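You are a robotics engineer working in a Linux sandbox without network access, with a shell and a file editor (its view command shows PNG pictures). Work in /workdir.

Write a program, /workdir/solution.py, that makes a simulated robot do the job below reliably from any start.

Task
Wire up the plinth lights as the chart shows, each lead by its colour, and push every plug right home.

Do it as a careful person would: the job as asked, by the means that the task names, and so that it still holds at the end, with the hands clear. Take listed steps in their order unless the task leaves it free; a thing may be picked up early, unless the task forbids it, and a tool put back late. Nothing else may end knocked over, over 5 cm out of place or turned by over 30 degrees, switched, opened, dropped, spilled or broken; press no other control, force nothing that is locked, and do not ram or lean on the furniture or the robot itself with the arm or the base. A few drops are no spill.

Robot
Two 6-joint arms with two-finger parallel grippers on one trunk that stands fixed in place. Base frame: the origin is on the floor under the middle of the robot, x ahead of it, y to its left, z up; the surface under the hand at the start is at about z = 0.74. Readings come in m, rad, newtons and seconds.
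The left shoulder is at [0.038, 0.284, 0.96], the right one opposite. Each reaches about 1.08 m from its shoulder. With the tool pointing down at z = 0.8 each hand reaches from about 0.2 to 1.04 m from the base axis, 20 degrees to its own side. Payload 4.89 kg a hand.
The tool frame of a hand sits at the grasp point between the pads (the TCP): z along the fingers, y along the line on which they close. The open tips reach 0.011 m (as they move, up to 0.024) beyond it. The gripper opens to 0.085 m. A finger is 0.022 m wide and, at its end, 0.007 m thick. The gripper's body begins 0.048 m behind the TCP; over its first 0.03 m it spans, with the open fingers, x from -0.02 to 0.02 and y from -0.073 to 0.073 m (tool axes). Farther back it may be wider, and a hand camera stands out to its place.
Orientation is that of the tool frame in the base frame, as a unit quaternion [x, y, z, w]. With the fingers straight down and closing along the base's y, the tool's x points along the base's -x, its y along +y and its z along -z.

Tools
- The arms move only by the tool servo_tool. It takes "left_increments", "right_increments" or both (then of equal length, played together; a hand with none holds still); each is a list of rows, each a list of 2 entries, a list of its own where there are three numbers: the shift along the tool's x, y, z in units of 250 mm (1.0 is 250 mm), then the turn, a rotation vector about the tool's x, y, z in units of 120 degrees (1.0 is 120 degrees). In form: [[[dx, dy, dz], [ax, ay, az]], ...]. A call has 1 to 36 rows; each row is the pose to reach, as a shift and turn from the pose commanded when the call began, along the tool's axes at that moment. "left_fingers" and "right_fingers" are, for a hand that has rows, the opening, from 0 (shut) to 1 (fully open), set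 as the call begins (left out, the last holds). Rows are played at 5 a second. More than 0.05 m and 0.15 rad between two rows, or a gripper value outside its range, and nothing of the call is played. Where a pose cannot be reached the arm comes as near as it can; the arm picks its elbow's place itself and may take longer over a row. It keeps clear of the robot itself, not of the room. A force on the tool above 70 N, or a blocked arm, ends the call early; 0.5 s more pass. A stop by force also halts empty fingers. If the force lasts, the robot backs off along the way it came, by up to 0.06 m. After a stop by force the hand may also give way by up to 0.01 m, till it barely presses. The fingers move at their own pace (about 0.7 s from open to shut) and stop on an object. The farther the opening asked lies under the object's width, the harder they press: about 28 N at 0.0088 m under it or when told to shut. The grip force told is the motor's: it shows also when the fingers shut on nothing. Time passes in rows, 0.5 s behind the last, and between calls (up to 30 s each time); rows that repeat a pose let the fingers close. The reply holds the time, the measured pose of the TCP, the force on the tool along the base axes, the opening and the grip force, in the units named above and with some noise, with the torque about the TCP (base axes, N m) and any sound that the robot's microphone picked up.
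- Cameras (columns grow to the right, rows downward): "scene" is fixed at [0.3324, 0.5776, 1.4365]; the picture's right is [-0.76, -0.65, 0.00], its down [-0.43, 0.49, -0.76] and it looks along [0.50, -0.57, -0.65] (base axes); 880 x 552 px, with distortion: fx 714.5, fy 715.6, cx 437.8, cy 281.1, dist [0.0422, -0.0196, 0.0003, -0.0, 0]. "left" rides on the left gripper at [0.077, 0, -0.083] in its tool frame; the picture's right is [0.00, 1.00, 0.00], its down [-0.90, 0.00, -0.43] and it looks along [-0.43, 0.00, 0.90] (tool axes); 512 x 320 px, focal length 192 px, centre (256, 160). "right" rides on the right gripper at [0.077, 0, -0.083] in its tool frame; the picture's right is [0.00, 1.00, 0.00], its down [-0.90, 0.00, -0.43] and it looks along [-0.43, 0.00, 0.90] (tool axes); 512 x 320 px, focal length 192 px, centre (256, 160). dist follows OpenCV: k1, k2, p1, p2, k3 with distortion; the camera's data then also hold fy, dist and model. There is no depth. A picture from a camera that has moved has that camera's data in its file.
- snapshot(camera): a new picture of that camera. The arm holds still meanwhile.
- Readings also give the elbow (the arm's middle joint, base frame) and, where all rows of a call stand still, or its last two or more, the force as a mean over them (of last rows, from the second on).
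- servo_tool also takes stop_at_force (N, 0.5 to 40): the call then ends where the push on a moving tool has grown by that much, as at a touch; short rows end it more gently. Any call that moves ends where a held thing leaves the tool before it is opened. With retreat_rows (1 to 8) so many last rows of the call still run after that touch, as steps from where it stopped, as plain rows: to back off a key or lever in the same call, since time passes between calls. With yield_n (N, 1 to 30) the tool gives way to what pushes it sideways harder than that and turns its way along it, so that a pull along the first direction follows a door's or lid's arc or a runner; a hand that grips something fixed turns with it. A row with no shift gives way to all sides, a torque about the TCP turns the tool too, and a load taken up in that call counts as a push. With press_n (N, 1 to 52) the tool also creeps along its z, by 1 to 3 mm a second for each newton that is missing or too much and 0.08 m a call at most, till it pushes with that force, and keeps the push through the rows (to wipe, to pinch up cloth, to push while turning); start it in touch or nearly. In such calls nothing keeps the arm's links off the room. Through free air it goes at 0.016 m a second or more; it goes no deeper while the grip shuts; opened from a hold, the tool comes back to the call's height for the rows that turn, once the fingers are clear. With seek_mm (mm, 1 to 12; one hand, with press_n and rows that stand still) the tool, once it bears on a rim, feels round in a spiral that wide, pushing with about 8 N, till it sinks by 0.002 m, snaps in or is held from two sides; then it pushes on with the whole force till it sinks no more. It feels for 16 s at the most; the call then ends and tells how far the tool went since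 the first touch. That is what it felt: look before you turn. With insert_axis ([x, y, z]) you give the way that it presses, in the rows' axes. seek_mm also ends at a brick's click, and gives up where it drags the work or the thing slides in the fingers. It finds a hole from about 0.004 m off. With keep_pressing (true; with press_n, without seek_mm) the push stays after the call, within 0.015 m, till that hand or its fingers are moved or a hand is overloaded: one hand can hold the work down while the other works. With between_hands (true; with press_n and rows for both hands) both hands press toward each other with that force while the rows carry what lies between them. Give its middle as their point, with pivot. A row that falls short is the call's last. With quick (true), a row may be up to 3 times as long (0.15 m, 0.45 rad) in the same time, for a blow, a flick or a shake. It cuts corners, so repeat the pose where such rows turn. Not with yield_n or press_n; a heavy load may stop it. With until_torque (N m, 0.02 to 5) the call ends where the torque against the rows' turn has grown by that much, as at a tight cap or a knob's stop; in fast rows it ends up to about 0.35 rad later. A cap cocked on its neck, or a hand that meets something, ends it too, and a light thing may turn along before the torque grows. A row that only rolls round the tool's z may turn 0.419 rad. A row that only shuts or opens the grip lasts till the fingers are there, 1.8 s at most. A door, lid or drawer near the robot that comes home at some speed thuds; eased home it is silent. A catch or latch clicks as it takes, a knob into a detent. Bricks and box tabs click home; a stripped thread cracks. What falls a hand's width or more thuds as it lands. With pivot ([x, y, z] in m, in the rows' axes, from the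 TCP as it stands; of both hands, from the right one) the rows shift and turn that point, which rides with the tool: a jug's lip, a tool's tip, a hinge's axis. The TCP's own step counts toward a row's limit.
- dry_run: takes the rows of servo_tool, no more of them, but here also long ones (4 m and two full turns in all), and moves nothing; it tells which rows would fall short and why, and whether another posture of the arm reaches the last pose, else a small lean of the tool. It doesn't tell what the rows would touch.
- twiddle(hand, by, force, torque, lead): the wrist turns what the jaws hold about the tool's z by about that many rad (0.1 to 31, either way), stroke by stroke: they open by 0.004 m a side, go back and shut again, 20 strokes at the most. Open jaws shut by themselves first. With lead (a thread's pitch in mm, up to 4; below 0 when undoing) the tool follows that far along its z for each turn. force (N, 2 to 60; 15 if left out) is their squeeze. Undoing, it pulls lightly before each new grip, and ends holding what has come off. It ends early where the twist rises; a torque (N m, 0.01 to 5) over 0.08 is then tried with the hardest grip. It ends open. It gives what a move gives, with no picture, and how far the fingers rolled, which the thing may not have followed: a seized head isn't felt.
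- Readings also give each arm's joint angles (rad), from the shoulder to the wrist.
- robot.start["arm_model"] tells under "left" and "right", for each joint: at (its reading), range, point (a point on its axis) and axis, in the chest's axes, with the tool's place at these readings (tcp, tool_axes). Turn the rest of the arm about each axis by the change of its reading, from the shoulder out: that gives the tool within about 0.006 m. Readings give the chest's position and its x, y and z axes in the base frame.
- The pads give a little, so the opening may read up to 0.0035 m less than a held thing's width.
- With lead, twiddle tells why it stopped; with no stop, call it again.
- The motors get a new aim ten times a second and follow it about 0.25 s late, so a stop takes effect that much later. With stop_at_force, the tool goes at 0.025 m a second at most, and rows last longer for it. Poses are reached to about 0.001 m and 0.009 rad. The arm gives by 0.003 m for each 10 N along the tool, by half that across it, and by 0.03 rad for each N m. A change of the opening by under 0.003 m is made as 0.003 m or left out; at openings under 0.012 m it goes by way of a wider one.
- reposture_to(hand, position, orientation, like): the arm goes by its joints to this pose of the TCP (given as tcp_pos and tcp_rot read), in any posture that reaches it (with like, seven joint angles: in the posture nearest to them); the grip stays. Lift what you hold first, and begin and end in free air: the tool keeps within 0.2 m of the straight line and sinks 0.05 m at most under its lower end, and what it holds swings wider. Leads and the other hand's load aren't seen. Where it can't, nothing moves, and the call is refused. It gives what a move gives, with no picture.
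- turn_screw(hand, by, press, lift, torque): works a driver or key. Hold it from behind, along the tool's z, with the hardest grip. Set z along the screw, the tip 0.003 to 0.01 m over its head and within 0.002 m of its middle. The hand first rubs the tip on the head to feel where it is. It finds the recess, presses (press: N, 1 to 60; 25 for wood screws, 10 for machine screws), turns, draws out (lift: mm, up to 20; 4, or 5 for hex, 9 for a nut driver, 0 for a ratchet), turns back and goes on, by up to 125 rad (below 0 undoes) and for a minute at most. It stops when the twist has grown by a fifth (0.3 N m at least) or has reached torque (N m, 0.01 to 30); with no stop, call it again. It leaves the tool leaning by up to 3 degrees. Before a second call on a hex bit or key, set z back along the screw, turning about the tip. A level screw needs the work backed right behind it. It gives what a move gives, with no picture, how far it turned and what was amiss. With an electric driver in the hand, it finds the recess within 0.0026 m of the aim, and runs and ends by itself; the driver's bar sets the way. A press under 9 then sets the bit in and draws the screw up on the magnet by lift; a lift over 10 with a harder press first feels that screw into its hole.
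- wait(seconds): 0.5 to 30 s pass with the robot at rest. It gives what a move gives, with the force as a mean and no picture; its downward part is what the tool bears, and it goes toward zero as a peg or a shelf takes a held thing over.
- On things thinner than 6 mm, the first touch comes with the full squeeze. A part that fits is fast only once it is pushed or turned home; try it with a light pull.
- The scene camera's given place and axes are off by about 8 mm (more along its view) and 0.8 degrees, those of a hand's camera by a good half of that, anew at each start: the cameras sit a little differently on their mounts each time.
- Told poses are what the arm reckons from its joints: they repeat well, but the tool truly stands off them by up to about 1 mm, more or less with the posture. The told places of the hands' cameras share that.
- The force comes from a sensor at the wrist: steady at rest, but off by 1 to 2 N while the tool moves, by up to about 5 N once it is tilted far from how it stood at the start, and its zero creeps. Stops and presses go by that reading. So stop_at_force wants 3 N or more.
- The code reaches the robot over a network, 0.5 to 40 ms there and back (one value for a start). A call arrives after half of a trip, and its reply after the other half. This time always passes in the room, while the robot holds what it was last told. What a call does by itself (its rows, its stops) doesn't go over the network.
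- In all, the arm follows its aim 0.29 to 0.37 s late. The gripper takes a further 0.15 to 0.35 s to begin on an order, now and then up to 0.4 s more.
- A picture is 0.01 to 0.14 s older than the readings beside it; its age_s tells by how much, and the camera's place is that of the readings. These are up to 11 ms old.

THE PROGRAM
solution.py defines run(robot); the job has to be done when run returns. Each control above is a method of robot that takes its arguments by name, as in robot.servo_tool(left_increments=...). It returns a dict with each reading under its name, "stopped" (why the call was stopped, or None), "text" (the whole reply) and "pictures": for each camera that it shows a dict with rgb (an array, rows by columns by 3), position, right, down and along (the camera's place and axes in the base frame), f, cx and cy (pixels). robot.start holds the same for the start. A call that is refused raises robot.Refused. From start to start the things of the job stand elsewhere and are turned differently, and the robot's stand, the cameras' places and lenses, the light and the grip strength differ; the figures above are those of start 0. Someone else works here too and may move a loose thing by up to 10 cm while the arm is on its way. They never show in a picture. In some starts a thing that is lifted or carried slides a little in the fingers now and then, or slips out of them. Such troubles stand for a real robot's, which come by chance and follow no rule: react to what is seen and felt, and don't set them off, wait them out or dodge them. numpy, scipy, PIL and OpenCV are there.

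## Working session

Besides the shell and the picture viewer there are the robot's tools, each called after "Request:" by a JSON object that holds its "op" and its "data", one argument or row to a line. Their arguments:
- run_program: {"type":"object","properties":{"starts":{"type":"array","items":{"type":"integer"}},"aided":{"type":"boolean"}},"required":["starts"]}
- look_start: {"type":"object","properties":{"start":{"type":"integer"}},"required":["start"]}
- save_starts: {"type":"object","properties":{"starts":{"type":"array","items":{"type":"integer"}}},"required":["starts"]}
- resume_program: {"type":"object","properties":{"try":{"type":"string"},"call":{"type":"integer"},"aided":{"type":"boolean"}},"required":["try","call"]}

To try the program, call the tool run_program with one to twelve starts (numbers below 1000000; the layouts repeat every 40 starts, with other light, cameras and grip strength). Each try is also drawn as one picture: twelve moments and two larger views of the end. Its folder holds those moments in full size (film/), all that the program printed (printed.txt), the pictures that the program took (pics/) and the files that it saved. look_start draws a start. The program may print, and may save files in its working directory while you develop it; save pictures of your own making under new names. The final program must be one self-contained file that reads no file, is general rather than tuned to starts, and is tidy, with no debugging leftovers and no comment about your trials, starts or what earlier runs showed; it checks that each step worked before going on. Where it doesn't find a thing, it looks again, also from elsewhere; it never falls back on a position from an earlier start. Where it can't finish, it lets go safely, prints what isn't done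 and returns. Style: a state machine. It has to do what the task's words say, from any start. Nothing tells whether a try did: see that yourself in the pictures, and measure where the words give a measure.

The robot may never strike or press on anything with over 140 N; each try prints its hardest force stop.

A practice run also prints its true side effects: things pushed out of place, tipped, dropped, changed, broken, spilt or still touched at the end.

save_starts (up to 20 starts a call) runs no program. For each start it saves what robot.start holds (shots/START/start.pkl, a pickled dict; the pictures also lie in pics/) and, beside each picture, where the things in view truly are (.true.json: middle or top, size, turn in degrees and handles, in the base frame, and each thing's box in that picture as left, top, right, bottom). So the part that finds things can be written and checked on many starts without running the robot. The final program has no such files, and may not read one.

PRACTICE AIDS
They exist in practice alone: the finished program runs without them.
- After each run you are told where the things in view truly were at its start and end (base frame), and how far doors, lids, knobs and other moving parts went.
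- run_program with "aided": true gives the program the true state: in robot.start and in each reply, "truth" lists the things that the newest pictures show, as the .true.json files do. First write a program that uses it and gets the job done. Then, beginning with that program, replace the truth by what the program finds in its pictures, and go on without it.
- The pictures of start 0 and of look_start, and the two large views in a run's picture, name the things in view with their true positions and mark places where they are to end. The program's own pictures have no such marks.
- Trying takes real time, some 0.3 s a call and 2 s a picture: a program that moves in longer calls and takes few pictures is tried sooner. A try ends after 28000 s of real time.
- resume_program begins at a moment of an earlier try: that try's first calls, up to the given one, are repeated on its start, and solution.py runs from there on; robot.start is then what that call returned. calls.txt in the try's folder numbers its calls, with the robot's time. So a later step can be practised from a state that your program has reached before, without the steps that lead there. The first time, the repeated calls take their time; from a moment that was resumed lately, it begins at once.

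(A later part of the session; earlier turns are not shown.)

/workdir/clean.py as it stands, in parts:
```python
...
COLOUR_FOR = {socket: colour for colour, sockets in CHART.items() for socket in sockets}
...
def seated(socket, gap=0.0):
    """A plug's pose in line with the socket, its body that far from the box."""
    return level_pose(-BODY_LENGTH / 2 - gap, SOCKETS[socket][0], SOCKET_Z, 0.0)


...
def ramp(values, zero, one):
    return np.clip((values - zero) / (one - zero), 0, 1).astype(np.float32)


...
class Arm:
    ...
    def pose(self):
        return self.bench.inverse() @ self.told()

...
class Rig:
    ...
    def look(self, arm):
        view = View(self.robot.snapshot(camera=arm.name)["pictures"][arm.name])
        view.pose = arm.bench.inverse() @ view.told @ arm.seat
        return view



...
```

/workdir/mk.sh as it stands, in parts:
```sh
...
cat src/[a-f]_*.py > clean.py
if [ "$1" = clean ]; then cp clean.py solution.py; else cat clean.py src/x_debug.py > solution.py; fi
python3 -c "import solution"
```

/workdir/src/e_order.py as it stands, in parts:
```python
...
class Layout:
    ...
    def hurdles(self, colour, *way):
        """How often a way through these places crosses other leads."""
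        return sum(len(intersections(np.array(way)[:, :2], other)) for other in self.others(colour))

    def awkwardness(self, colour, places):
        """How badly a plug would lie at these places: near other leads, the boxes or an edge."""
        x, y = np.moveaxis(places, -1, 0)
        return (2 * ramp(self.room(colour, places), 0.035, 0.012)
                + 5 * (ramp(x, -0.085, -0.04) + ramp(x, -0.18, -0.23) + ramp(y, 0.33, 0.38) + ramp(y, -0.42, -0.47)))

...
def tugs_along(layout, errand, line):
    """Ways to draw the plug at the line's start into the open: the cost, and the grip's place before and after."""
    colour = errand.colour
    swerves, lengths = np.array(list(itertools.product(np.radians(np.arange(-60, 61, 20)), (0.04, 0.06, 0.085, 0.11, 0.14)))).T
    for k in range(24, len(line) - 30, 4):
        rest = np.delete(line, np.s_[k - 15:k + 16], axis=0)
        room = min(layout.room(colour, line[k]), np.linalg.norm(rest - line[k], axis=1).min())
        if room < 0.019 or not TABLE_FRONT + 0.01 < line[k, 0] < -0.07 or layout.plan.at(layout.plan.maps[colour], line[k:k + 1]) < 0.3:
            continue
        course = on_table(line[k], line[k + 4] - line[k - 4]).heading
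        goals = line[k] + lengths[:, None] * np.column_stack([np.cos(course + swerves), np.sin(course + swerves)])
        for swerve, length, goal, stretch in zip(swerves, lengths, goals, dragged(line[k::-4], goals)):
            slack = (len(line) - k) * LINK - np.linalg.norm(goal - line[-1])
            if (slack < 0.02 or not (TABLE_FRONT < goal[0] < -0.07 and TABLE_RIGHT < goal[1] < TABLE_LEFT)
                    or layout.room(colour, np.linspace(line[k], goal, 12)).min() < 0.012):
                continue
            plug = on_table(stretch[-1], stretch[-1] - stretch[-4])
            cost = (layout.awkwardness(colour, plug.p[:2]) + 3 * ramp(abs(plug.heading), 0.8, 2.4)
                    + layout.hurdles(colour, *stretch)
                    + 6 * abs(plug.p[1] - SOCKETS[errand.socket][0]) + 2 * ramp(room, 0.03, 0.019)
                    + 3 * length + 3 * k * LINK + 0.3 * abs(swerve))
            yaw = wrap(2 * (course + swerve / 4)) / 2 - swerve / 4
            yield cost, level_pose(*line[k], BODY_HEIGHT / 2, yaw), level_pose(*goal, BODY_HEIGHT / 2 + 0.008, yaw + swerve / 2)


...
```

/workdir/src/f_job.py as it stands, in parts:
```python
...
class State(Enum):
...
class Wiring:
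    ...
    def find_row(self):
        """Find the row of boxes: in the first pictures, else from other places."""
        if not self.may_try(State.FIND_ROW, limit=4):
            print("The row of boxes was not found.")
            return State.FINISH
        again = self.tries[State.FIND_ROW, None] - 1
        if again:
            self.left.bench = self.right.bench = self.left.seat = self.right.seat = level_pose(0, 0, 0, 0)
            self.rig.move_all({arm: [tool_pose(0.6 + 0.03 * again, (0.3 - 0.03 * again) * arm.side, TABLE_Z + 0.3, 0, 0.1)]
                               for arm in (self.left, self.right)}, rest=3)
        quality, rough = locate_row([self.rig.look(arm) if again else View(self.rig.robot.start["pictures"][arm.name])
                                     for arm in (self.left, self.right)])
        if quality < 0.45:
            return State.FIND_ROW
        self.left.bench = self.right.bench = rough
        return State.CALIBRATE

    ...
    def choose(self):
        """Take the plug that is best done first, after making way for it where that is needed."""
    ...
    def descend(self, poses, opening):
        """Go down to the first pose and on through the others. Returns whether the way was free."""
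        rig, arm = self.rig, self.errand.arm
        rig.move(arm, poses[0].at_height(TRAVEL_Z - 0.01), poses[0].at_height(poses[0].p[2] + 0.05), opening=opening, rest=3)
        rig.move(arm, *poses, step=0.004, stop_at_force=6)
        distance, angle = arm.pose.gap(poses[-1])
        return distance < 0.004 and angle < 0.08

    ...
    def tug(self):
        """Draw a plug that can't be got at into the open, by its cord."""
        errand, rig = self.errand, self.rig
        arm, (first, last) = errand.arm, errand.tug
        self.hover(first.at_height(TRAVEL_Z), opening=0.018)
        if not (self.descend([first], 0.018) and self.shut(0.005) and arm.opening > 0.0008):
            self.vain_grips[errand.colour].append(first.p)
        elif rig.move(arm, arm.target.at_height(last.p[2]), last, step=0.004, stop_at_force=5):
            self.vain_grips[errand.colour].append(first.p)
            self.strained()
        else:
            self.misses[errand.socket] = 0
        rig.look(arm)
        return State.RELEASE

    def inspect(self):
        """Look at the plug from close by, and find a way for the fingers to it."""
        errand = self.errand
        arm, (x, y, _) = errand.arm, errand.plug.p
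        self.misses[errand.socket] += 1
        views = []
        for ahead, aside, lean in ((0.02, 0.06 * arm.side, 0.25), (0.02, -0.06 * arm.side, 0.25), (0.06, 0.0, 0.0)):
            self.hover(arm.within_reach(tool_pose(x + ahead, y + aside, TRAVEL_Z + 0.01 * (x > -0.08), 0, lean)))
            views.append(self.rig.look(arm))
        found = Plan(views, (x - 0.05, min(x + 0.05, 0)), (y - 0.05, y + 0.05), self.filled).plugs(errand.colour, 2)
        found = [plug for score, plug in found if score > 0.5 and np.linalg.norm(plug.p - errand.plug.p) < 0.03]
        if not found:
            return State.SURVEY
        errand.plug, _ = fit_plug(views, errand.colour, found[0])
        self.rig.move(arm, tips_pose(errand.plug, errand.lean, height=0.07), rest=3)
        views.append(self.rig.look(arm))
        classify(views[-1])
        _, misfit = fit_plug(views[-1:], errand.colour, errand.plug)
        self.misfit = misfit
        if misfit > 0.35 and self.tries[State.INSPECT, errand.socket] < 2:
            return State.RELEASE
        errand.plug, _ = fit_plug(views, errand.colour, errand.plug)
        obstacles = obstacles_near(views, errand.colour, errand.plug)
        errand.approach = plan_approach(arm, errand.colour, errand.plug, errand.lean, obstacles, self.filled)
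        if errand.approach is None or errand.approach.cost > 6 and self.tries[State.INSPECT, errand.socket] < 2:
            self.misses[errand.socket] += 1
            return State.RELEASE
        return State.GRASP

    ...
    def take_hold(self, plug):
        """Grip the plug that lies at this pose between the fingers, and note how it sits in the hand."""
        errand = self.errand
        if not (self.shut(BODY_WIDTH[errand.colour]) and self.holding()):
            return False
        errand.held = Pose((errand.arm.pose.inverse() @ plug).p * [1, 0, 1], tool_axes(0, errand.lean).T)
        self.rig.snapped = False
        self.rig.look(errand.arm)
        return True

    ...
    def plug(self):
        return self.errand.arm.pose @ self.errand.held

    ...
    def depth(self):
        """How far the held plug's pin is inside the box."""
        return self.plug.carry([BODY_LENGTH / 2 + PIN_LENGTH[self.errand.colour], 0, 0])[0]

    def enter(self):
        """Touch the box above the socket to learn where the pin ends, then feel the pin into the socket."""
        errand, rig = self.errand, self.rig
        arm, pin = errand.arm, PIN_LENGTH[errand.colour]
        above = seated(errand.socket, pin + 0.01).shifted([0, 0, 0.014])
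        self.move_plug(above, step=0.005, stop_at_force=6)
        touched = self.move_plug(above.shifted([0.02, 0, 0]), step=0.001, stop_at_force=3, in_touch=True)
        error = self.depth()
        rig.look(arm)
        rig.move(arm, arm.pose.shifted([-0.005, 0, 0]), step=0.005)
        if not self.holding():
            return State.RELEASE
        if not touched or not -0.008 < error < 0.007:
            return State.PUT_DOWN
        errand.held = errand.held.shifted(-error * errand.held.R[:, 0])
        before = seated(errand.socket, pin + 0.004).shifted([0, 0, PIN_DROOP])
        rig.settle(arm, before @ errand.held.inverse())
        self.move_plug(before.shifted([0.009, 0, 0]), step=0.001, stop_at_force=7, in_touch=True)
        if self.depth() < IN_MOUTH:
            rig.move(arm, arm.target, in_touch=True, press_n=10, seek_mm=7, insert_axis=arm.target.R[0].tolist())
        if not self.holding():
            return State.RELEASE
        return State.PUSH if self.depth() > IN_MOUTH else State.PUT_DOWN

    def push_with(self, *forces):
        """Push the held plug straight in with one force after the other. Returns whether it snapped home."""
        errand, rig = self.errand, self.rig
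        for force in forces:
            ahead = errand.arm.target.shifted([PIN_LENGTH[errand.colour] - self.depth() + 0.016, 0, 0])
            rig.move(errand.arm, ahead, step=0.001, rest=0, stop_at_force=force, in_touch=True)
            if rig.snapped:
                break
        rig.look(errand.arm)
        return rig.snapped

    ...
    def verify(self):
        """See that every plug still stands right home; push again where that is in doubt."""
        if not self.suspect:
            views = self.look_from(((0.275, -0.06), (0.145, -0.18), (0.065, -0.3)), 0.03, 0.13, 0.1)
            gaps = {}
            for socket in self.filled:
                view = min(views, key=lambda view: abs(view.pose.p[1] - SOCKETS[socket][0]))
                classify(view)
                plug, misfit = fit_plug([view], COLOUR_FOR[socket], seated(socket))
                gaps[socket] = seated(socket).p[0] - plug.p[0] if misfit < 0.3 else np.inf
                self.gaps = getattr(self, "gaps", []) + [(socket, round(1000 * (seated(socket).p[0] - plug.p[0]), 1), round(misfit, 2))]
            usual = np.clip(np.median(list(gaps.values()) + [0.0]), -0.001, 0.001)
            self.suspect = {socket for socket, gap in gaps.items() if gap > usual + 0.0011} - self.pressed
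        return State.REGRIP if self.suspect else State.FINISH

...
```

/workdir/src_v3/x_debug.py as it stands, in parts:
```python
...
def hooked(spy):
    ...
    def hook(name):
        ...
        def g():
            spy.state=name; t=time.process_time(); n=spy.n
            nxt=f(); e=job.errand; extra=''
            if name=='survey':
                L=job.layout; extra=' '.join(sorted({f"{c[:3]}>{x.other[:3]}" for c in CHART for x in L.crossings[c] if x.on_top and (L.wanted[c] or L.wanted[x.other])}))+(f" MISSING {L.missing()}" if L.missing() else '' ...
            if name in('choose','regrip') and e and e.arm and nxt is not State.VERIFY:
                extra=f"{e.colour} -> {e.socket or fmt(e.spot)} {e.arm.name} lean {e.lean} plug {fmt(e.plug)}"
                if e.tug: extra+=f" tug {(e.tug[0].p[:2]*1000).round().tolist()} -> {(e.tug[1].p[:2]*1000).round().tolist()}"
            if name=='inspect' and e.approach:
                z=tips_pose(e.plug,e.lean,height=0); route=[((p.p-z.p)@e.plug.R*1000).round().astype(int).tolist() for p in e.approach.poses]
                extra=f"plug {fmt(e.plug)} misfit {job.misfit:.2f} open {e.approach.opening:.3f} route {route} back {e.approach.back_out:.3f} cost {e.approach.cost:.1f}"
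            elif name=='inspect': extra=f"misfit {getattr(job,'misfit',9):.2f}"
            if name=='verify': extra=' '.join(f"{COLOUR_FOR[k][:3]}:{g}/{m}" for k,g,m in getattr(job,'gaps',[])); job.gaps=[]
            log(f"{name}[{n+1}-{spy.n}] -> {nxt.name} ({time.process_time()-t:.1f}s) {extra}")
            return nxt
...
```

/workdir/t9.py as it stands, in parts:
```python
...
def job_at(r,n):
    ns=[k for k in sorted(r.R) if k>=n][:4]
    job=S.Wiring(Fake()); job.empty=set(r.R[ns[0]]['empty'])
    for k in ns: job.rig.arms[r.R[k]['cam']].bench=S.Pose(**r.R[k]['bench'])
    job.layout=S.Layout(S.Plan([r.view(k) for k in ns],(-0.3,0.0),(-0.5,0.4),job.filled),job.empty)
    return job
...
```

Request:
{"op": "resume_program", "data": {
  "try": "018_start50",
  "call": 119,
  "aided": true
}}

```text
start 50: the program ran to its end; ended at 1111 s after 522 calls; force stops 0; side effects: none; picture: runs/021_start50/film.png
truly, at the start (base frame, m): black lead middle [0.632, 0.145, 0.743]; black plug middle [0.74, 0.179, 0.747], turned -92.0 degrees; black plug middle [0.738, 0.107, 0.746], turned -91.0 degrees; white lead middle [0.708, 0.192, 0.743]; white plug middle [0.795, 0.245, 0.746], turned -79.0 degrees; white plug middle [0.808, 0.174, 0.746], turned -79.0 degrees; yellow lead middle [0.589, 0.015, 0.742]; yellow plug middle [0.688, 0.037, 0.747], turned -98.0 degrees; yellow plug middle [0.677, -0.034, 0.746], turned -98.0 degrees; red lead middle [0.681, 0.027, 0.743]; red plug middle [0.78, 0.058, 0.746], turned -84.0 degrees; red plug middle [0.787, -0.014, 0.746], turned -84.0 degrees; blue lead middle [0.68, -0.445, 0.743]; blue plug middle [0.741, -0.365, 0.746], turned -59.0 degrees; blue plug middle [0.779, -0.427, 0.746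], turned -59.0 degrees; green lead middle [0.712, -0.183, 0.743]
truly, at the end (base frame, m): black lead middle [0.745, 0.219, 0.757]; black plug middle [0.842, 0.315, 0.774], turned -90.0 degrees; black plug middle [0.842, 0.124, 0.774], turned -90.0 degrees; white lead middle [0.784, 0.192, 0.762]; white plug middle [0.844, 0.233, 0.774], turned -90.0 degrees; white plug middle [0.844, 0.162, 0.774], turned -90.0 degrees; yellow lead middle [0.751, 0.017, 0.758]; yellow plug middle [0.844, 0.048, 0.774], turned -91.0 degrees; yellow plug middle [0.844, -0.021, 0.774], turned -90.0 degrees; red lead middle [0.745, -0.001, 0.756]; red plug middle [0.842, 0.086, 0.774], turned -90.0 degrees; red plug middle [0.842, -0.094, 0.774], turned -90.0 degrees; blue lead middle [0.751, -0.181, 0.758]; blue plug middle [0.842, -0.146, 0.774], turned -90.0 degrees; blue plug middle [0.842, -0.216, 0.774], turned -90.0 degrees; green lead middle [0.751, -0.298, 0.759]
```

```bash
cd /workdir; for r in 020 021; do echo == $r; grep -E "^(choose|LEFT|Trace|  File)" runs/${r}_start50/log.txt | cut -c1-170; done; python3 odd.py '02[01]*' | cut -c1-200
```

```text
== 020
choose[111-110] -> TUG (0.1s) white -> CONTROLLER DIM left lean 0.0 plug [-6.0, 188.4] 14deg tug [-139.0, 201.0] -> [-72.0, 288.0]
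choose[138-137] -> TUG (0.1s) white -> DIMMER OUT left lean 0.0 plug [-8.3, 198.4] -11deg tug [-76.0, 215.0] -> [-120.0, 256.0]
choose[165-164] -> TUG (0.2s) white -> CONTROLLER DIM left lean 0.0 plug [-8.3, 196.0] -45deg tug [-71.0, 228.0] -> [-127.0, 250.0]
choose[180-179] -> INSPECT (0.0s) white -> CONTROLLER DIM left lean 0.15 plug [-54.0, 220.0] -20deg
choose[218-217] -> TUG (0.1s) white -> DIMMER OUT left lean 0.0 plug [-21.0, 346.0] 40deg tug [-135.0, 214.0] -> [-76.0, 153.0]
choose[233-232] -> TUG (0.2s) white -> DIMMER OUT left lean 0.0 plug [-27.0, 308.5] 60deg tug [-72.0, 253.0] -> [-150.0, 217.0]
choose[248-247] -> INSPECT (0.0s) white -> DIMMER OUT left lean 0.15 plug [-78.0, 268.0] 40deg
LEFT {'SENSOR OUT', 'CONTROLLER SENSE', 'PLINTH 1 OUT', 'PLINTH 1 IN', 'PLINTH 2 OUT', 'PLINTH 2 IN', 'CONTROLLER LIGHT', 'PLINTH 3 IN'} set()
== 021
choose[138-137] -> TUG (0.1s) white -> CONTROLLER DIM left lean 0.0 plug [-8.3, 192.1] -4deg tug [-72.0, 195.0] -> [-151.0, 225.0]
choose[153-152] -> INSPECT (0.0s) white -> CONTROLLER DIM left lean 0.15 plug [-48.0, 205.0] -10deg
choose[191-190] -> INSPECT (0.0s) white -> DIMMER OUT left lean 0.3 plug [-34.5, 331.0] 30deg
choose[207-206] -> TUG (0.0s) white -> DIMMER OUT left lean 0.0 plug [-34.5, 331.0] 30deg tug [-104.0, 177.0] -> [-70.0, 199.0]
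choose[222-221] -> INSPECT (0.0s) white -> DIMMER OUT left lean 0.3 plug [-34.5, 331.0] 30deg
choose[238-237] -> INSPECT (0.0s) yellow -> CONTROLLER SENSE left lean 0.15 plug [-172.5, 38.5] -10deg
choose[277-276] -> INSPECT (0.0s) red -> PLINTH 1 IN right lean 0.15 plug [-66.0, -12.5] 10deg
choose[315-314] -> INSPECT (0.0s) yellow -> SENSOR OUT right lean 0.15 plug [-178.5, -84.5] -70deg
choose[354-353] -> INSPECT (0.0s) red -> CONTROLLER LIGHT left lean 0.15 plug [-57.0, 59.5] 30deg
choose[370-369] -> TUG (0.5s) red -> CONTROLLER LIGHT right lean 0.0 plug [-57.0, 59.5] 30deg tug [-190.0, -7.0] -> [-196.0, -92.0]
choose[385-384] -> INSPECT (0.0s) red -> CONTROLLER LIGHT left lean 0.15 plug [-100.5, 25.0] 60deg
choose[425-424] -> INSPECT (0.0s) green -> PLINTH 3 IN right lean 0.15 plug [-63.0, -240.5] -10deg
choose[463-462] -> INSPECT (0.0s) green -> PLINTH 2 OUT right lean 0.15 plug [-42.0, -179.0] 30deg
choose[501-500] -> INSPECT (0.0s) blue -> PLINTH 1 OUT right lean 0.15 plug [-114.0, -365.0] 30deg
choose[540-539] -> INSPECT (0.0s) blue -> PLINTH 2 IN right lean 0.15 plug [-90.0, -350.0] -60deg
choose[579-578] -> TUG (0.1s) white -> DIMMER OUT left lean 0.0 plug [-34.5, 331.0] 30deg tug [-141.0, 211.0] -> [-71.0, 163.0]
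choose[594-593] -> TUG (0.1s) white -> DIMMER OUT left lean 0.0 plug [-36.0, 319.0] 60deg tug [-72.0, 258.0] -> [-143.0, 210.0]
choose[609-608] -> INSPECT (0.0s) white -> DIMMER OUT left lean 0.15 plug [-88.5, 268.0] 50deg
LEFT set() set()
== 020_start50 6 episodes 
  93 white -> DIM left plug [-6, 188.4] 14deg tug [-139, 201] -> [-72, 288] | surv tug | MISSING |  
  120 white -> DIMMER OUT left plug [-8.3, 198.4] -11deg tug [-76, 215] -> [-120, 256] | surv tug | MISSING |  
  147 white -> DIM left plug [-8.3, 196] -45deg tug [-71, 228] -> [-127, 250] | surv tug | MISSING |  
  212 white -> DIMMER OUT left plug [-21, 346] 40deg tug [-135, 214] -> [-76, 153] | surv tug |  |  
  227 white -> DIMMER OUT left plug [-27, 308] 60deg tug [-72, 253] -> [-150, 217] | surv tug |  |  
    |  |  |  
== 021_start50 17 episodes 
  120 white -> DIM left plug [-8.3, 192.1] -4deg tug [-72, 195] -> [-151, 225] | surv tug | MISSING |  
  185 white -> DIMMER OUT left plug [-34, 331] 30deg | surv insp |  | misfit 0.16 
  201 white -> DIMMER OUT left plug [-34, 331] 30deg tug [-104, 177] -> [-70, 199] | surv tug |  |  
  216 white -> DIMMER OUT left plug [-34, 331] 30deg | surv insp |  | misfit 0.17 
  348 red -> LIGHT left plug [-57, 59] 30deg | surv insp |  |  [[-15,37,15],[-3,0,15],[-3,0,5]] back 0.050 cost 21.3 
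  364 red -> LIGHT right plug [-57, 59] 30deg tug [-190, -7] -> [-196, -92] | surv tug |  |  
  573 white -> DIMMER OUT left plug [-34, 331] 30deg tug [-141, 211] -> [-71, 163] | surv tug |  |  
  588 white -> DIMMER OUT left plug [-36, 319] 60deg tug [-72, 258] -> [-143, 210] | surv tug |  |  
    |  |  |  
```

```bash
cd /workdir && python3 - <<'E'
p='src/e_order.py'; s=open(p).read()
s=s.replace('''            cost = (layout.awkwardness(colour, plug.p[:2]) + 3 * ramp(abs(plug.heading), 0.8, 2.4)
                    + layout.hurdles(colour, *stretch)
''','''            other_end = line[-1] + np.maximum(goal - line[k], [0, -np.inf])  # the stiff cord pushes a loose plug ahead of it
            cost = (layout.awkwardness(colour, plug.p[:2]) + 3 * ramp(abs(plug.heading), 0.8, 2.4)
                    + layout.hurdles(colour, *stretch)
''') if False else s
s=s.replace('''                    + layout.hurdles(colour, *stretch)
''','''                    + layout.hurdles(colour, *stretch) + 5 * both_loose * ramp(goal[0] - line[k, 0], 0, 0.05)
''')
s=s.replace('''    colour = errand.colour
    swerves''','''    colour = errand.colour
    both_loose = len(layout.wanted[colour]) == 2  # then a tug toward the boxes would push the other plug up to them
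    swerves''')
open(p,'w').write(s)
p='src/f_job.py'; s=open(p).read()
for a in ["        self.misfit = misfit\n",
 '''                self.gaps = getattr(self, "gaps", []) + [(socket, round(1000 * (seated(socket).p[0] - plug.p[0]), 1), round(misfit, 2))]\n''']:
    assert a in s; s=s.replace(a,"")
for a,b in [("        rig.look(arm)\n        return State.RELEASE","        return State.RELEASE"),
 ("        self.rig.snapped = False\n        self.rig.look(errand.arm)\n","        self.rig.snapped = False\n"),
 ("stop_at_force=6)\n        self.rig.look(errand.arm)\n","stop_at_force=6)\n"),
 ("        error = self.depth()\n        rig.look(arm)\n","        error = self.depth()\n"),
 ("        rig.look(errand.arm)\n        return rig.snapped","        return rig.snapped")]:
    assert a in s,a; s=s.replace(a,b)
open(p,'w').write(s)
p='src/x_debug.py'; s=open(p).read()
s=s.replace("REC=[]\n",'''REC=[]; FITS=[]
_fit=fit_plug
def fit_plug(views,colour,pose):
    r=_fit(views,colour,pose)
    if len(views)==1: FITS.append((colour,round(1000*(pose.p[0]-r[0].p[0]),1),round(r[1],2)))
    return r
''')
s=s.replace("nxt=f(); e=job.errand; extra=''","FITS.clear(); nxt=f(); e=job.errand; extra=''; job.misfit=FITS[-1][2] if FITS else 9\n            if name in('tug','grasp','carry','enter','press_home'): job.rig.look(e.arm)")
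s=s.replace('''' '.join(f"{COLOUR_FOR[k][:3]}:{g}/{m}" for k,g,m in getattr(job,'gaps',[])); job.gaps=[]''','''' '.join(f"{c[:3]}:{g}/{m}" for c,g,m in FITS)''')
open(p,'w').write(s)
E
sh mk.sh; grep -n "look(" src/f_job.py; python3 t9.py 018_start50:95 018_start50:122 020_start50:0 2>&1 | head -3 | cut -c1-200; python3 - <<'E'
import t9
for a,n in (('018_start50',95),('018_start50',122),('018_start58',154)):
    j=t9.job_at(t9.Run(a),n); j.choose(); print([(p.p[:2]*1000).round() for p in j.errand.tug])
E
```

```text
84:        quality, rough = locate_row([self.rig.look(arm) if again else View(self.rig.robot.start["pictures"][arm.name])
100:                views[arm].append(self.rig.look(arm))
114:            views += [self.rig.look(self.left), self.rig.look(self.right)]
252:            views.append(self.rig.look(arm))
259:        views.append(self.rig.look(arm))
018_start50:95 TUG ('white', 'CONTROLLER DIM', 'left') ['white'] 5.4
018_start50:122 TUG ('white', 'CONTROLLER DIM', 'left') ['white'] 5.2
020_start50:0 TUG ('white', 'CONTROLLER DIM', 'left') ['white'] 4.8
[array([-133.,  207.]), array([-128.,  246.])]
[array([-70., 194.]), array([-147.,  230.])]
[array([-233.,  229.]), array([-237.,  144.])]
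```

Request:
{"op": "run_program", "data": {
  "starts": [30,31,32,33,34,35,36,37,38,39,68,90]
}}

```text
start 30: the program ran to its end; ended at 945 s after 549 calls; force stops 0; side effects: none; picture: runs/022_start30/film.png
truly, at the start (base frame, m): black lead middle [0.695, 0.177, 0.743]; black plug middle [0.796, 0.229, 0.746], turned -81.0 degrees; black plug middle [0.807, 0.158, 0.746], turned -81.0 degrees; white lead middle [0.721, 0.323, 0.743]; white plug middle [0.817, 0.356, 0.746], turned -92.0 degrees; white plug middle [0.815, 0.284, 0.746], turned -92.0 degrees; yellow lead middle [0.762, -0.047, 0.743]; yellow plug middle [0.858, -0.015, 0.746], turned -93.0 degrees; yellow plug middle [0.855, -0.087, 0.746], turned -93.0 degrees; red lead middle [0.711, 0.053, 0.743]; red plug middle [0.803, 0.118, 0.746], turned -73.0 degrees; red plug middle [0.824, 0.049, 0.746], turned -73.0 degrees; blue lead middle [0.712, -0.332, 0.743]; blue plug middle [0.803, -0.292, 0.746], turned -88.0 degrees; blue plug middle [0.807, -0.364, 0.746], turned -87.0 degrees; green lead middle [0.737, -0.207, 0.743]
truly, at the end (base frame, m): black lead middle [0.795, 0.268, 0.757]; black plug middle [0.892, 0.365, 0.774], turned -90.0 degrees; black plug middle [0.892, 0.174, 0.774], turned -90.0 degrees; white lead middle [0.776, 0.251, 0.75]; white plug middle [0.821, 0.354, 0.746], turned -56.0 degrees; white plug middle [0.894, 0.212, 0.774], turned -90.0 degrees; yellow lead middle [0.801, 0.067, 0.759]; yellow plug middle [0.894, 0.098, 0.774], turned -90.0 degrees; yellow plug middle [0.894, 0.029, 0.774], turned -90.0 degrees; red lead middle [0.794, 0.045, 0.757]; red plug middle [0.892, 0.136, 0.774], turned -90.0 degrees; red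 plug middle [0.892, -0.044, 0.774], turned -90.0 degrees; blue lead middle [0.801, -0.131, 0.758]; blue plug middle [0.892, -0.096, 0.774], turned -90.0 degrees; blue plug middle [0.892, -0.166, 0.774], turned -90.0 degrees; green lead middle [0.801, -0.253, 0.758]
Not done: the white plug is not home in DIMMER OUT.

start 31: the program ran to its end; ended at 877 s after 499 calls; force stops 0; side effects: none; picture: runs/022_start31/film.png
truly, at the start (base frame, m): black lead middle [0.699, 0.083, 0.745]; black plug middle [0.794, 0.138, 0.746], turned -76.0 degrees; black plug middle [0.811, 0.068, 0.746], turned -76.0 degrees; white lead middle [0.614, 0.131, 0.743]; white plug middle [0.696, 0.19, 0.746], turned -75.0 degrees; white plug middle [0.715, 0.121, 0.746], turned -75.0 degrees; yellow lead middle [0.697, -0.132, 0.743]; yellow plug middle [0.799, -0.131, 0.746], turned -110.0 degrees; yellow plug middle [0.774, -0.198, 0.746], turned -110.0 degrees; red lead middle [0.693, 0.009, 0.743]; red plug middle [0.806, 0.018, 0.746], turned -104.0 degrees; red plug middle [0.788, -0.052, 0.746], turned -104.0 degrees; blue lead middle [0.643, -0.476, 0.743]; blue plug middle [0.71, -0.402, 0.746], turned -63.0 degrees; blue plug middle [0.742, -0.466, 0.746], turned -63.0 degrees; green lead middle [0.652, -0.27, 0.743]
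truly, at the end (base frame, m): black lead middle [0.746, 0.173, 0.756]; black plug middle [0.842, 0.265, 0.774], turned -90.0 degrees; black plug middle [0.842, 0.074, 0.774], turned -90.0 degrees; white lead middle [0.753, 0.151, 0.76]; white plug middle [0.844, 0.183, 0.774], turned -90.0 degrees; white plug middle [0.844, 0.112, 0.774], turned -90.0 degrees; yellow lead middle [0.752, -0.049, 0.76]; yellow plug middle [0.844, -0.002, 0.774], turned -90.0 degrees; yellow plug middle [0.844, -0.071, 0.774], turned -90.0 degrees; red lead middle [0.744, -0.047, 0.758]; red plug middle [0.842, 0.036, 0.774], turned -90.0 degrees; red plug middle [0.842, -0.144, 0.774], turned -90.0 degrees; blue lead middle [0.751, -0.231, 0.758]; blue plug middle [0.842, -0.196, 0.774], turned -90.0 degrees; blue plug middle [0.842, -0.266, 0.774], turned -90.0 degrees; green lead middle [0.751, -0.353, 0.758]

start 32: the program ran to its end; ended at 927 s after 516 calls; force stops 0; side effects: none; picture: runs/022_start32/film.png
truly, at the start (base frame, m): black lead middle [0.654, 0.131, 0.743]; black plug middle [0.747, 0.195, 0.746], turned -74.0 degrees; black plug middle [0.767, 0.126, 0.746], turned -74.0 degrees; white lead middle [0.683, 0.318, 0.743]; white plug middle [0.773, 0.365, 0.746], turned -83.0 degrees; white plug middle [0.782, 0.293, 0.746], turned -83.0 degrees; yellow lead middle [0.571, 0.006, 0.741]; yellow plug middle [0.664, 0.046, 0.746], turned -88.0 degrees; yellow plug middle [0.666, -0.026, 0.746], turned -88.0 degrees; red lead middle [0.705, 0.018, 0.743]; red plug middle [0.81, 0.044, 0.746], turned -88.0 degrees; red plug middle [0.813, -0.028, 0.746], turned -88.0 degrees; blue lead middle [0.656, -0.347, 0.743]; blue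 plug middle [0.746, -0.303, 0.746], turned -85.0 degrees; blue plug middle [0.752, -0.375, 0.746], turned -85.0 degrees; green lead middle [0.71, -0.263, 0.743]
truly, at the end (base frame, m): black lead middle [0.745, 0.22, 0.756]; black plug middle [0.842, 0.315, 0.774], turned -90.0 degrees; black plug middle [0.842, 0.124, 0.774], turned -90.0 degrees; white lead middle [0.751, 0.197, 0.76]; white plug middle [0.844, 0.233, 0.774], turned -90.0 degrees; white plug middle [0.844, 0.162, 0.774], turned -90.0 degrees; yellow lead middle [0.751, 0.013, 0.758]; yellow plug middle [0.844, 0.048, 0.774], turned -90.0 degrees; yellow plug middle [0.844, -0.021, 0.774], turned -90.0 degrees; red lead middle [0.744, 0.003, 0.756]; red plug middle [0.842, 0.086, 0.774], turned -90.0 degrees; red plug middle [0.842, -0.094, 0.774], turned -90.0 degrees; blue lead middle [0.763, -0.215, 0.76]; blue plug middle [0.842, -0.146, 0.774], turned -89.0 degrees; blue plug middle [0.842, -0.216, 0.774], turned -90.0 degrees; green lead middle [0.767, -0.265, 0.761]

start 33: the program ran to its end; ended at 1066 s after 588 calls; force stops 0; side effects: none; picture: runs/022_start33/film.png
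truly, at the start (base frame, m): black lead middle [0.641, 0.17, 0.743]; black plug middle [0.754, 0.156, 0.746], turned -116.0 degrees; black plug middle [0.722, 0.091, 0.747], turned -116.0 degrees; white lead middle [0.596, 0.239, 0.744]; white plug middle [0.688, 0.281, 0.746], turned -86.0 degrees; white plug middle [0.693, 0.209, 0.746], turned -86.0 degrees; yellow lead middle [0.67, -0.072, 0.743]; yellow plug middle [0.755, -0.039, 0.746], turned -78.0 degrees; yellow plug middle [0.771, -0.109, 0.746], turned -78.0 degrees; red lead middle [0.684, 0.075, 0.743]; red plug middle [0.791, 0.113, 0.746], turned -89.0 degrees; red plug middle [0.792, 0.041, 0.746], turned -89.0 degrees; blue lead middle [0.636, -0.264, 0.743]; blue plug middle [0.735, -0.249, 0.746], turned -102.0 degrees; blue plug middle [0.719, -0.319, 0.746], turned -102.0 degrees; green lead middle [0.605, -0.128, 0.743]
truly, at the end (base frame, m): black lead middle [0.745, 0.27, 0.757]; black plug middle [0.842, 0.365, 0.774], turned -90.0 degrees; black plug middle [0.842, 0.174, 0.774], turned -90.0 degrees; white lead middle [0.752, 0.248, 0.758]; white plug middle [0.844, 0.283, 0.774], turned -90.0 degrees; white plug middle [0.844, 0.212, 0.774], turned -90.0 degrees; yellow lead middle [0.755, 0.085, 0.761]; yellow plug middle [0.844, 0.098, 0.774], turned -90.0 degrees; yellow plug middle [0.844, 0.029, 0.774], turned -90.0 degrees; red lead middle [0.744, 0.047, 0.756]; red plug middle [0.842, 0.136, 0.774], turned -90.0 degrees; red plug middle [0.842, -0.044, 0.774], turned -90.0 degrees; blue lead middle [0.751, -0.131, 0.758]; blue plug middle [0.842, -0.096, 0.774], turned -90.0 degrees; blue plug middle [0.842, -0.166, 0.774], turned -90.0 degrees; green lead middle [0.753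, -0.264, 0.757]

start 34: the program ran to its end; ended at 947 s after 536 calls; force stops 0; side effects: none; picture: runs/022_start34/film.png
truly, at the start (base frame, m): black lead middle [0.688, 0.132, 0.743]; black plug middle [0.799, 0.153, 0.746], turned -98.0 degrees; black plug middle [0.79, 0.082, 0.746], turned -98.0 degrees; white lead middle [0.652, 0.268, 0.743]; white plug middle [0.748, 0.302, 0.746], turned -91.0 degrees; white plug middle [0.746, 0.23, 0.746], turned -91.0 degrees; yellow lead middle [0.622, -0.058, 0.744]; yellow plug middle [0.718, -0.025, 0.747], turned -95.0 degrees; yellow plug middle [0.716, -0.099, 0.746], turned -92.0 degrees; red lead middle [0.699, -0.003, 0.743]; red plug middle [0.809, 0.022, 0.746], turned -96.0 degrees; red plug middle [0.801, -0.05, 0.746], turned -95.0 degrees; blue lead middle [0.687, -0.46, 0.743]; blue plug middle [0.763, -0.395, 0.746], turned -71.0 degrees; blue plug middle [0.787, -0.463, 0.746], turned -71.0 degrees; green lead middle [0.583, -0.279, 0.742]
truly, at the end (base frame, m): black lead middle [0.745, 0.17, 0.757]; black plug middle [0.842, 0.265, 0.774], turned -90.0 degrees; black plug middle [0.842, 0.074, 0.774], turned -90.0 degrees; white lead middle [0.751, 0.145, 0.76]; white plug middle [0.844, 0.183, 0.774], turned -90.0 degrees; white plug middle [0.844, 0.112, 0.774], turned -90.0 degrees; yellow lead middle [0.752, -0.05, 0.76]; yellow plug middle [0.844, -0.002, 0.774], turned -90.0 degrees; yellow plug middle [0.844, -0.071, 0.774], turned -90.0 degrees; red lead middle [0.744, -0.047, 0.758]; red plug middle [0.842, 0.036, 0.774], turned -90.0 degrees; red plug middle [0.842, -0.144, 0.774], turned -90.0 degrees; blue lead middle [0.751, -0.231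, 0.758]; blue plug middle [0.842, -0.196, 0.774], turned -90.0 degrees; blue plug middle [0.842, -0.266, 0.774], turned -90.0 degrees; green lead middle [0.752, -0.353, 0.758]

start 35: the program ran to its end; ended at 989 s after 555 calls; force stops 0; side effects: none; picture: runs/022_start35/film.png
truly, at the start (base frame, m): black lead middle [0.678, 0.136, 0.743]; black plug middle [0.796, 0.155, 0.746], turned -89.0 degrees; black plug middle [0.772, 0.088, 0.746], turned -97.0 degrees; white lead middle [0.695, 0.31, 0.743]; white plug middle [0.797, 0.31, 0.746], turned -111.0 degrees; white plug middle [0.771, 0.243, 0.746], turned -110.0 degrees; yellow lead middle [0.687, -0.144, 0.743]; yellow plug middle [0.788, -0.148, 0.746], turned -113.0 degrees; yellow plug middle [0.76, -0.215, 0.746], turned -113.0 degrees; red lead middle [0.678, 0.033, 0.743]; red plug middle [0.791, 0.026, 0.746], turned -107.0 degrees; red plug middle [0.765, -0.039, 0.746], turned -112.0 degrees; blue lead middle [0.634, -0.476, 0.743]; blue plug middle [0.683, -0.389, 0.746], turned -51.0 degrees; blue plug middle [0.729, -0.445, 0.746], turned -51.0 degrees; green lead middle [0.694, -0.311, 0.743]
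truly, at the end (base frame, m): black lead middle [0.745, 0.168, 0.756]; black plug middle [0.842, 0.074, 0.774], turned -90.0 degrees; white lead middle [0.751, 0.147, 0.76]; white plug middle [0.844, 0.183, 0.774], turned -90.0 degrees; white plug middle [0.844, 0.112, 0.774], turned -90.0 degrees; yellow lead middle [0.753, -0.052, 0.761]; yellow plug middle [0.844, -0.002, 0.774], turned -90.0 degrees; yellow plug middle [0.844, -0.071, 0.774], turned -90.0 degrees; red lead middle [0.744, -0.048, 0.757]; red plug middle [0.842, 0.036, 0.774], turned -90.0 degrees; red plug middle [0.842, -0.144, 0.774], turned -91.0 degrees; blue lead middle [0.751, -0.231, 0.758]; blue plug middle [0.842, -0.196, 0.774], turned -90.0 degrees; blue plug middle [0.842, -0.266, 0.774], turned -90.0 degrees; green lead middle [0.752, -0.353, 0.758]; green plug middle [0.842, -0.318, 0.774], turned -90.0 degrees

start 36: the program ran to its end; ended at 930 s after 532 calls; force stops 0; side effects: none; picture: runs/022_start36/film.png
truly, at the start (base frame, m): black lead middle [0.705, 0.198, 0.743]; black plug middle [0.818, 0.189, 0.746], turned -113.0 degrees; black plug middle [0.789, 0.123, 0.746], turned -113.0 degrees; white lead middle [0.689, 0.223, 0.744]; white plug middle [0.751, 0.301, 0.746], turned -61.0 degrees; white plug middle [0.791, 0.24, 0.746], turned -62.0 degrees; yellow lead middle [0.707, -0.052, 0.743]; yellow plug middle [0.808, -0.049, 0.746], turned -109.0 degrees; yellow plug middle [0.784, -0.117, 0.746], turned -109.0 degrees; red lead middle [0.631, 0.055, 0.743]; red plug middle [0.742, 0.079, 0.746], turned -97.0 degrees; red plug middle [0.734, 0.007, 0.746], turned -97.0 degrees; blue lead middle [0.613, -0.352, 0.743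]; blue plug middle [0.699, -0.303, 0.746], turned -81.0 degrees; blue plug middle [0.71, -0.374, 0.746], turned -81.0 degrees; green lead middle [0.61, -0.189, 0.743]
truly, at the end (base frame, m): black lead middle [0.746, 0.213, 0.758]; black plug middle [0.842, 0.315, 0.774], turned -90.0 degrees; black plug middle [0.842, 0.124, 0.774], turned -90.0 degrees; white lead middle [0.753, 0.213, 0.76]; white plug middle [0.844, 0.233, 0.774], turned -90.0 degrees; white plug middle [0.844, 0.162, 0.774], turned -90.0 degrees; yellow lead middle [0.751, 0.017, 0.76]; yellow plug middle [0.844, 0.048, 0.774], turned -90.0 degrees; yellow plug middle [0.844, -0.021, 0.774], turned -90.0 degrees; red lead middle [0.744, -0.005, 0.757]; red plug middle [0.842, 0.086, 0.774], turned -89.0 degrees; red plug middle [0.842, -0.094, 0.774], turned -90.0 degrees; blue lead middle [0.751, -0.18, 0.758]; blue plug middle [0.842, -0.146, 0.774], turned -90.0 degrees; blue plug middle [0.842, -0.216, 0.774], turned -90.0 degrees; green lead middle [0.754, -0.318, 0.758]

start 37: the program ran to its end; ended at 908 s after 509 calls; force stops 0; side effects: none; picture: runs/022_start37/film.png
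truly, at the start (base frame, m): black lead middle [0.66, 0.164, 0.743]; black plug middle [0.76, 0.218, 0.746], turned -80.0 degrees; black plug middle [0.772, 0.148, 0.746], turned -80.0 degrees; white lead middle [0.65, 0.299, 0.743]; white plug middle [0.747, 0.33, 0.746], turned -93.0 degrees; white plug middle [0.743, 0.258, 0.746], turned -93.0 degrees; yellow lead middle [0.703, -0.108, 0.743]; yellow plug middle [0.794, -0.064, 0.746], turned -85.0 degrees; yellow plug middle [0.8, -0.136, 0.746], turned -85.0 degrees; red lead middle [0.701, 0.003, 0.743]; red plug middle [0.803, 0.051, 0.746], turned -83.0 degrees; red plug middle [0.812, -0.02, 0.746], turned -83.0 degrees; blue lead middle [0.701, -0.32, 0.743]; blue plug middle [0.801, -0.309, 0.746], turned -105.0 degrees; blue plug middle [0.782, -0.379, 0.746], turned -105.0 degrees; green lead middle [0.62, -0.128, 0.743]
truly, at the end (base frame, m): black lead middle [0.745, 0.22, 0.757]; black plug middle [0.842, 0.315, 0.774], turned -90.0 degrees; black plug middle [0.842, 0.124, 0.774], turned -90.0 degrees; white lead middle [0.751, 0.195, 0.76]; white plug middle [0.844, 0.233, 0.774], turned -90.0 degrees; white plug middle [0.844, 0.162, 0.774], turned -90.0 degrees; yellow lead middle [0.751, 0.017, 0.76]; yellow plug middle [0.844, 0.048, 0.774], turned -90.0 degrees; yellow plug middle [0.844, -0.021, 0.774], turned -90.0 degrees; red lead middle [0.744, -0.006, 0.757]; red plug middle [0.842, 0.086, 0.774], turned -89.0 degrees; red plug middle [0.842, -0.094, 0.774], turned -90.0 degrees; blue lead middle [0.757, -0.201, 0.761]; blue plug middle [0.842, -0.146, 0.774], turned -90.0 degrees; blue plug middle [0.842, -0.216, 0.774], turned -90.0 degrees; green lead middle [0.768, -0.268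, 0.764]

start 38: the program ran to its end; ended at 865 s after 488 calls; force stops 0; side effects: none; picture: runs/022_start38/film.png
truly, at the start (base frame, m): black lead middle [0.657, 0.028, 0.744]; black plug middle [0.717, 0.122, 0.746], turned -52.0 degrees; black plug middle [0.764, 0.067, 0.747], turned -52.0 degrees; white lead middle [0.683, 0.167, 0.743]; white plug middle [0.769, 0.198, 0.746], turned -80.0 degrees; white plug middle [0.782, 0.127, 0.746], turned -80.0 degrees; yellow lead middle [0.61, -0.082, 0.743]; yellow plug middle [0.713, -0.087, 0.746], turned -109.0 degrees; yellow plug middle [0.681, -0.151, 0.746], turned -116.0 degrees; red lead middle [0.682, -0.013, 0.743]; red plug middle [0.796, 0.005, 0.746], turned -100.0 degrees; red plug middle [0.779, -0.066, 0.746], turned -97.0 degrees; blue lead middle [0.667, -0.37, 0.745]; blue plug middle [0.766, -0.375, 0.747], turned -113.0 degrees; blue plug middle [0.739, -0.441, 0.746], turned -114.0 degrees; green lead middle [0.677, -0.32, 0.743]
truly, at the end (base frame, m): black lead middle [0.745, 0.17, 0.757]; black plug middle [0.842, 0.265, 0.774], turned -90.0 degrees; black plug middle [0.842, 0.074, 0.774], turned -90.0 degrees; white lead middle [0.756, 0.168, 0.758]; white plug middle [0.844, 0.183, 0.774], turned -90.0 degrees; white plug middle [0.844, 0.112, 0.774], turned -90.0 degrees; yellow lead middle [0.751, -0.033, 0.76]; yellow plug middle [0.844, -0.002, 0.774], turned -90.0 degrees; yellow plug middle [0.844, -0.071, 0.774], turned -90.0 degrees; red lead middle [0.744, -0.055, 0.757]; red plug middle [0.842, 0.036, 0.774], turned -89.0 degrees; red plug middle [0.842, -0.144, 0.774], turned -91.0 degrees; blue lead middle [0.757, -0.256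, 0.762]; blue plug middle [0.842, -0.196, 0.774], turned -89.0 degrees; blue plug middle [0.842, -0.266, 0.774], turned -90.0 degrees; green lead middle [0.752, -0.345, 0.759]

start 39: the program ran to its end; ended at 937 s after 534 calls; force stops 0; side effects: none; picture: runs/022_start39/film.png
truly, at the start (base frame, m): black lead middle [0.744, 0.278, 0.743]; black plug middle [0.851, 0.314, 0.746], turned -90.0 degrees; black plug middle [0.851, 0.242, 0.746], turned -90.0 degrees; white lead middle [0.731, 0.415, 0.743]; white plug middle [0.833, 0.424, 0.746], turned -106.0 degrees; white plug middle [0.813, 0.354, 0.746], turned -106.0 degrees; yellow lead middle [0.658, -0.021, 0.743]; yellow plug middle [0.72, 0.058, 0.746], turned -59.0 degrees; yellow plug middle [0.758, -0.003, 0.746], turned -61.0 degrees; red lead middle [0.712, 0.167, 0.743]; red plug middle [0.823, 0.184, 0.746], turned -100.0 degrees; red plug middle [0.811, 0.113, 0.746], turned -100.0 degrees; blue lead middle [0.737, -0.274, 0.743]; blue plug middle [0.834, -0.25, 0.746], turned -97.0 degrees; blue plug middle [0.825, -0.321, 0.746], turned -97.0 degrees; green lead middle [0.747, -0.073, 0.743]
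truly, at the end (base frame, m): black lead middle [0.796, 0.314, 0.756]; black plug middle [0.892, 0.415, 0.774], turned -89.0 degrees; black plug middle [0.892, 0.224, 0.774], turned -90.0 degrees; white lead middle [0.801, 0.293, 0.761]; white plug middle [0.894, 0.333, 0.774], turned -90.0 degrees; white plug middle [0.894, 0.262, 0.774], turned -90.0 degrees; yellow lead middle [0.801, 0.113, 0.758]; yellow plug middle [0.894, 0.148, 0.774], turned -90.0 degrees; yellow plug middle [0.894, 0.079, 0.774], turned -90.0 degrees; red lead middle [0.794, 0.097, 0.757]; red plug middle [0.892, 0.186, 0.774], turned -90.0 degrees; red plug middle [0.892, 0.006, 0.774], turned -90.0 degrees; blue lead middle [0.807, -0.105, 0.762]; blue plug middle [0.892, -0.046, 0.774], turned -89.0 degrees; blue plug middle [0.892, -0.116, 0.774], turned -89.0 degrees; green lead middle [0.802, -0.194, 0.758]

start 68: the program ran to its end; ended at 921 s after 514 calls; force stops 0; side effects: none; picture: runs/022_start68/film.png
truly, at the start (base frame, m): black lead middle [0.671, 0.103, 0.743]; black plug middle [0.777, 0.144, 0.746], turned -87.0 degrees; black plug middle [0.78, 0.072, 0.746], turned -87.0 degrees; white lead middle [0.681, 0.24, 0.743]; white plug middle [0.766, 0.295, 0.746], turned -78.0 degrees; white plug middle [0.781, 0.225, 0.746], turned -78.0 degrees; yellow lead middle [0.692, -0.119, 0.744]; yellow plug middle [0.793, -0.128, 0.746], turned -115.0 degrees; yellow plug middle [0.762, -0.193, 0.746], turned -115.0 degrees; red lead middle [0.689, -0.038, 0.744]; red plug middle [0.791, 0.015, 0.746], turned -80.0 degrees; red plug middle [0.798, -0.051, 0.746], turned -83.0 degrees; blue lead middle [0.67, -0.429, 0.743]; blue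 plug middle [0.747, -0.365, 0.746], turned -71.0 degrees; blue plug middle [0.77, -0.433, 0.746], turned -71.0 degrees; green lead middle [0.64, -0.257, 0.743]
truly, at the end (base frame, m): black lead middle [0.745, 0.17, 0.757]; black plug middle [0.842, 0.265, 0.774], turned -90.0 degrees; black plug middle [0.842, 0.074, 0.774], turned -90.0 degrees; white lead middle [0.751, 0.145, 0.76]; white plug middle [0.844, 0.183, 0.774], turned -90.0 degrees; white plug middle [0.844, 0.112, 0.774], turned -90.0 degrees; yellow lead middle [0.751, -0.033, 0.76]; yellow plug middle [0.844, -0.002, 0.774], turned -90.0 degrees; yellow plug middle [0.844, -0.071, 0.774], turned -90.0 degrees; red lead middle [0.744, -0.055, 0.757]; red plug middle [0.842, 0.036, 0.774], turned -90.0 degrees; red plug middle [0.842, -0.144, 0.774], turned -90.0 degrees; blue lead middle [0.757, -0.255, 0.762]; blue plug middle [0.842, -0.196, 0.774], turned -90.0 degrees; blue plug middle [0.842, -0.266, 0.774], turned -90.0 degrees; green lead middle [0.752, -0.344, 0.759]

start 90: the program ran to its end; ended at 967 s after 540 calls; force stops 0; side effects: none; picture: runs/022_start90/film.png
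truly, at the start (base frame, m): black lead middle [0.632, 0.145, 0.743]; black plug middle [0.74, 0.179, 0.747], turned -92.0 degrees; black plug middle [0.738, 0.107, 0.746], turned -91.0 degrees; white lead middle [0.708, 0.192, 0.743]; white plug middle [0.795, 0.245, 0.746], turned -79.0 degrees; white plug middle [0.808, 0.174, 0.746], turned -79.0 degrees; yellow lead middle [0.589, 0.015, 0.742]; yellow plug middle [0.688, 0.037, 0.747], turned -98.0 degrees; yellow plug middle [0.677, -0.034, 0.746], turned -98.0 degrees; red lead middle [0.681, 0.027, 0.743]; red plug middle [0.78, 0.058, 0.746], turned -84.0 degrees; red plug middle [0.787, -0.014, 0.746], turned -84.0 degrees; blue lead middle [0.68, -0.445, 0.743]; blue plug middle [0.741, -0.365, 0.746], turned -59.0 degrees; blue plug middle [0.779, -0.427, 0.746], turned -59.0 degrees; green lead middle [0.712, -0.183, 0.743]
truly, at the end (base frame, m): black lead middle [0.745, 0.219, 0.757]; black plug middle [0.842, 0.315, 0.774], turned -90.0 degrees; black plug middle [0.842, 0.124, 0.774], turned -90.0 degrees; white lead middle [0.752, 0.198, 0.758]; white plug middle [0.844, 0.233, 0.774], turned -90.0 degrees; white plug middle [0.844, 0.162, 0.774], turned -90.0 degrees; yellow lead middle [0.751, 0.017, 0.758]; yellow plug middle [0.844, 0.048, 0.774], turned -90.0 degrees; yellow plug middle [0.844, -0.021, 0.774], turned -90.0 degrees; red lead middle [0.745, -0.001, 0.756]; red plug middle [0.842, 0.086, 0.774], turned -90.0 degrees; red plug middle [0.842, -0.094, 0.774], turned -90.0 degrees; blue lead middle [0.751, -0.18, 0.758]; blue plug middle [0.842, -0.146, 0.774], turned -90.0 degrees; blue plug middle [0.842, -0.216, 0.774], turned -90.0 degrees; green lead middle [0.751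, -0.303, 0.758]
```

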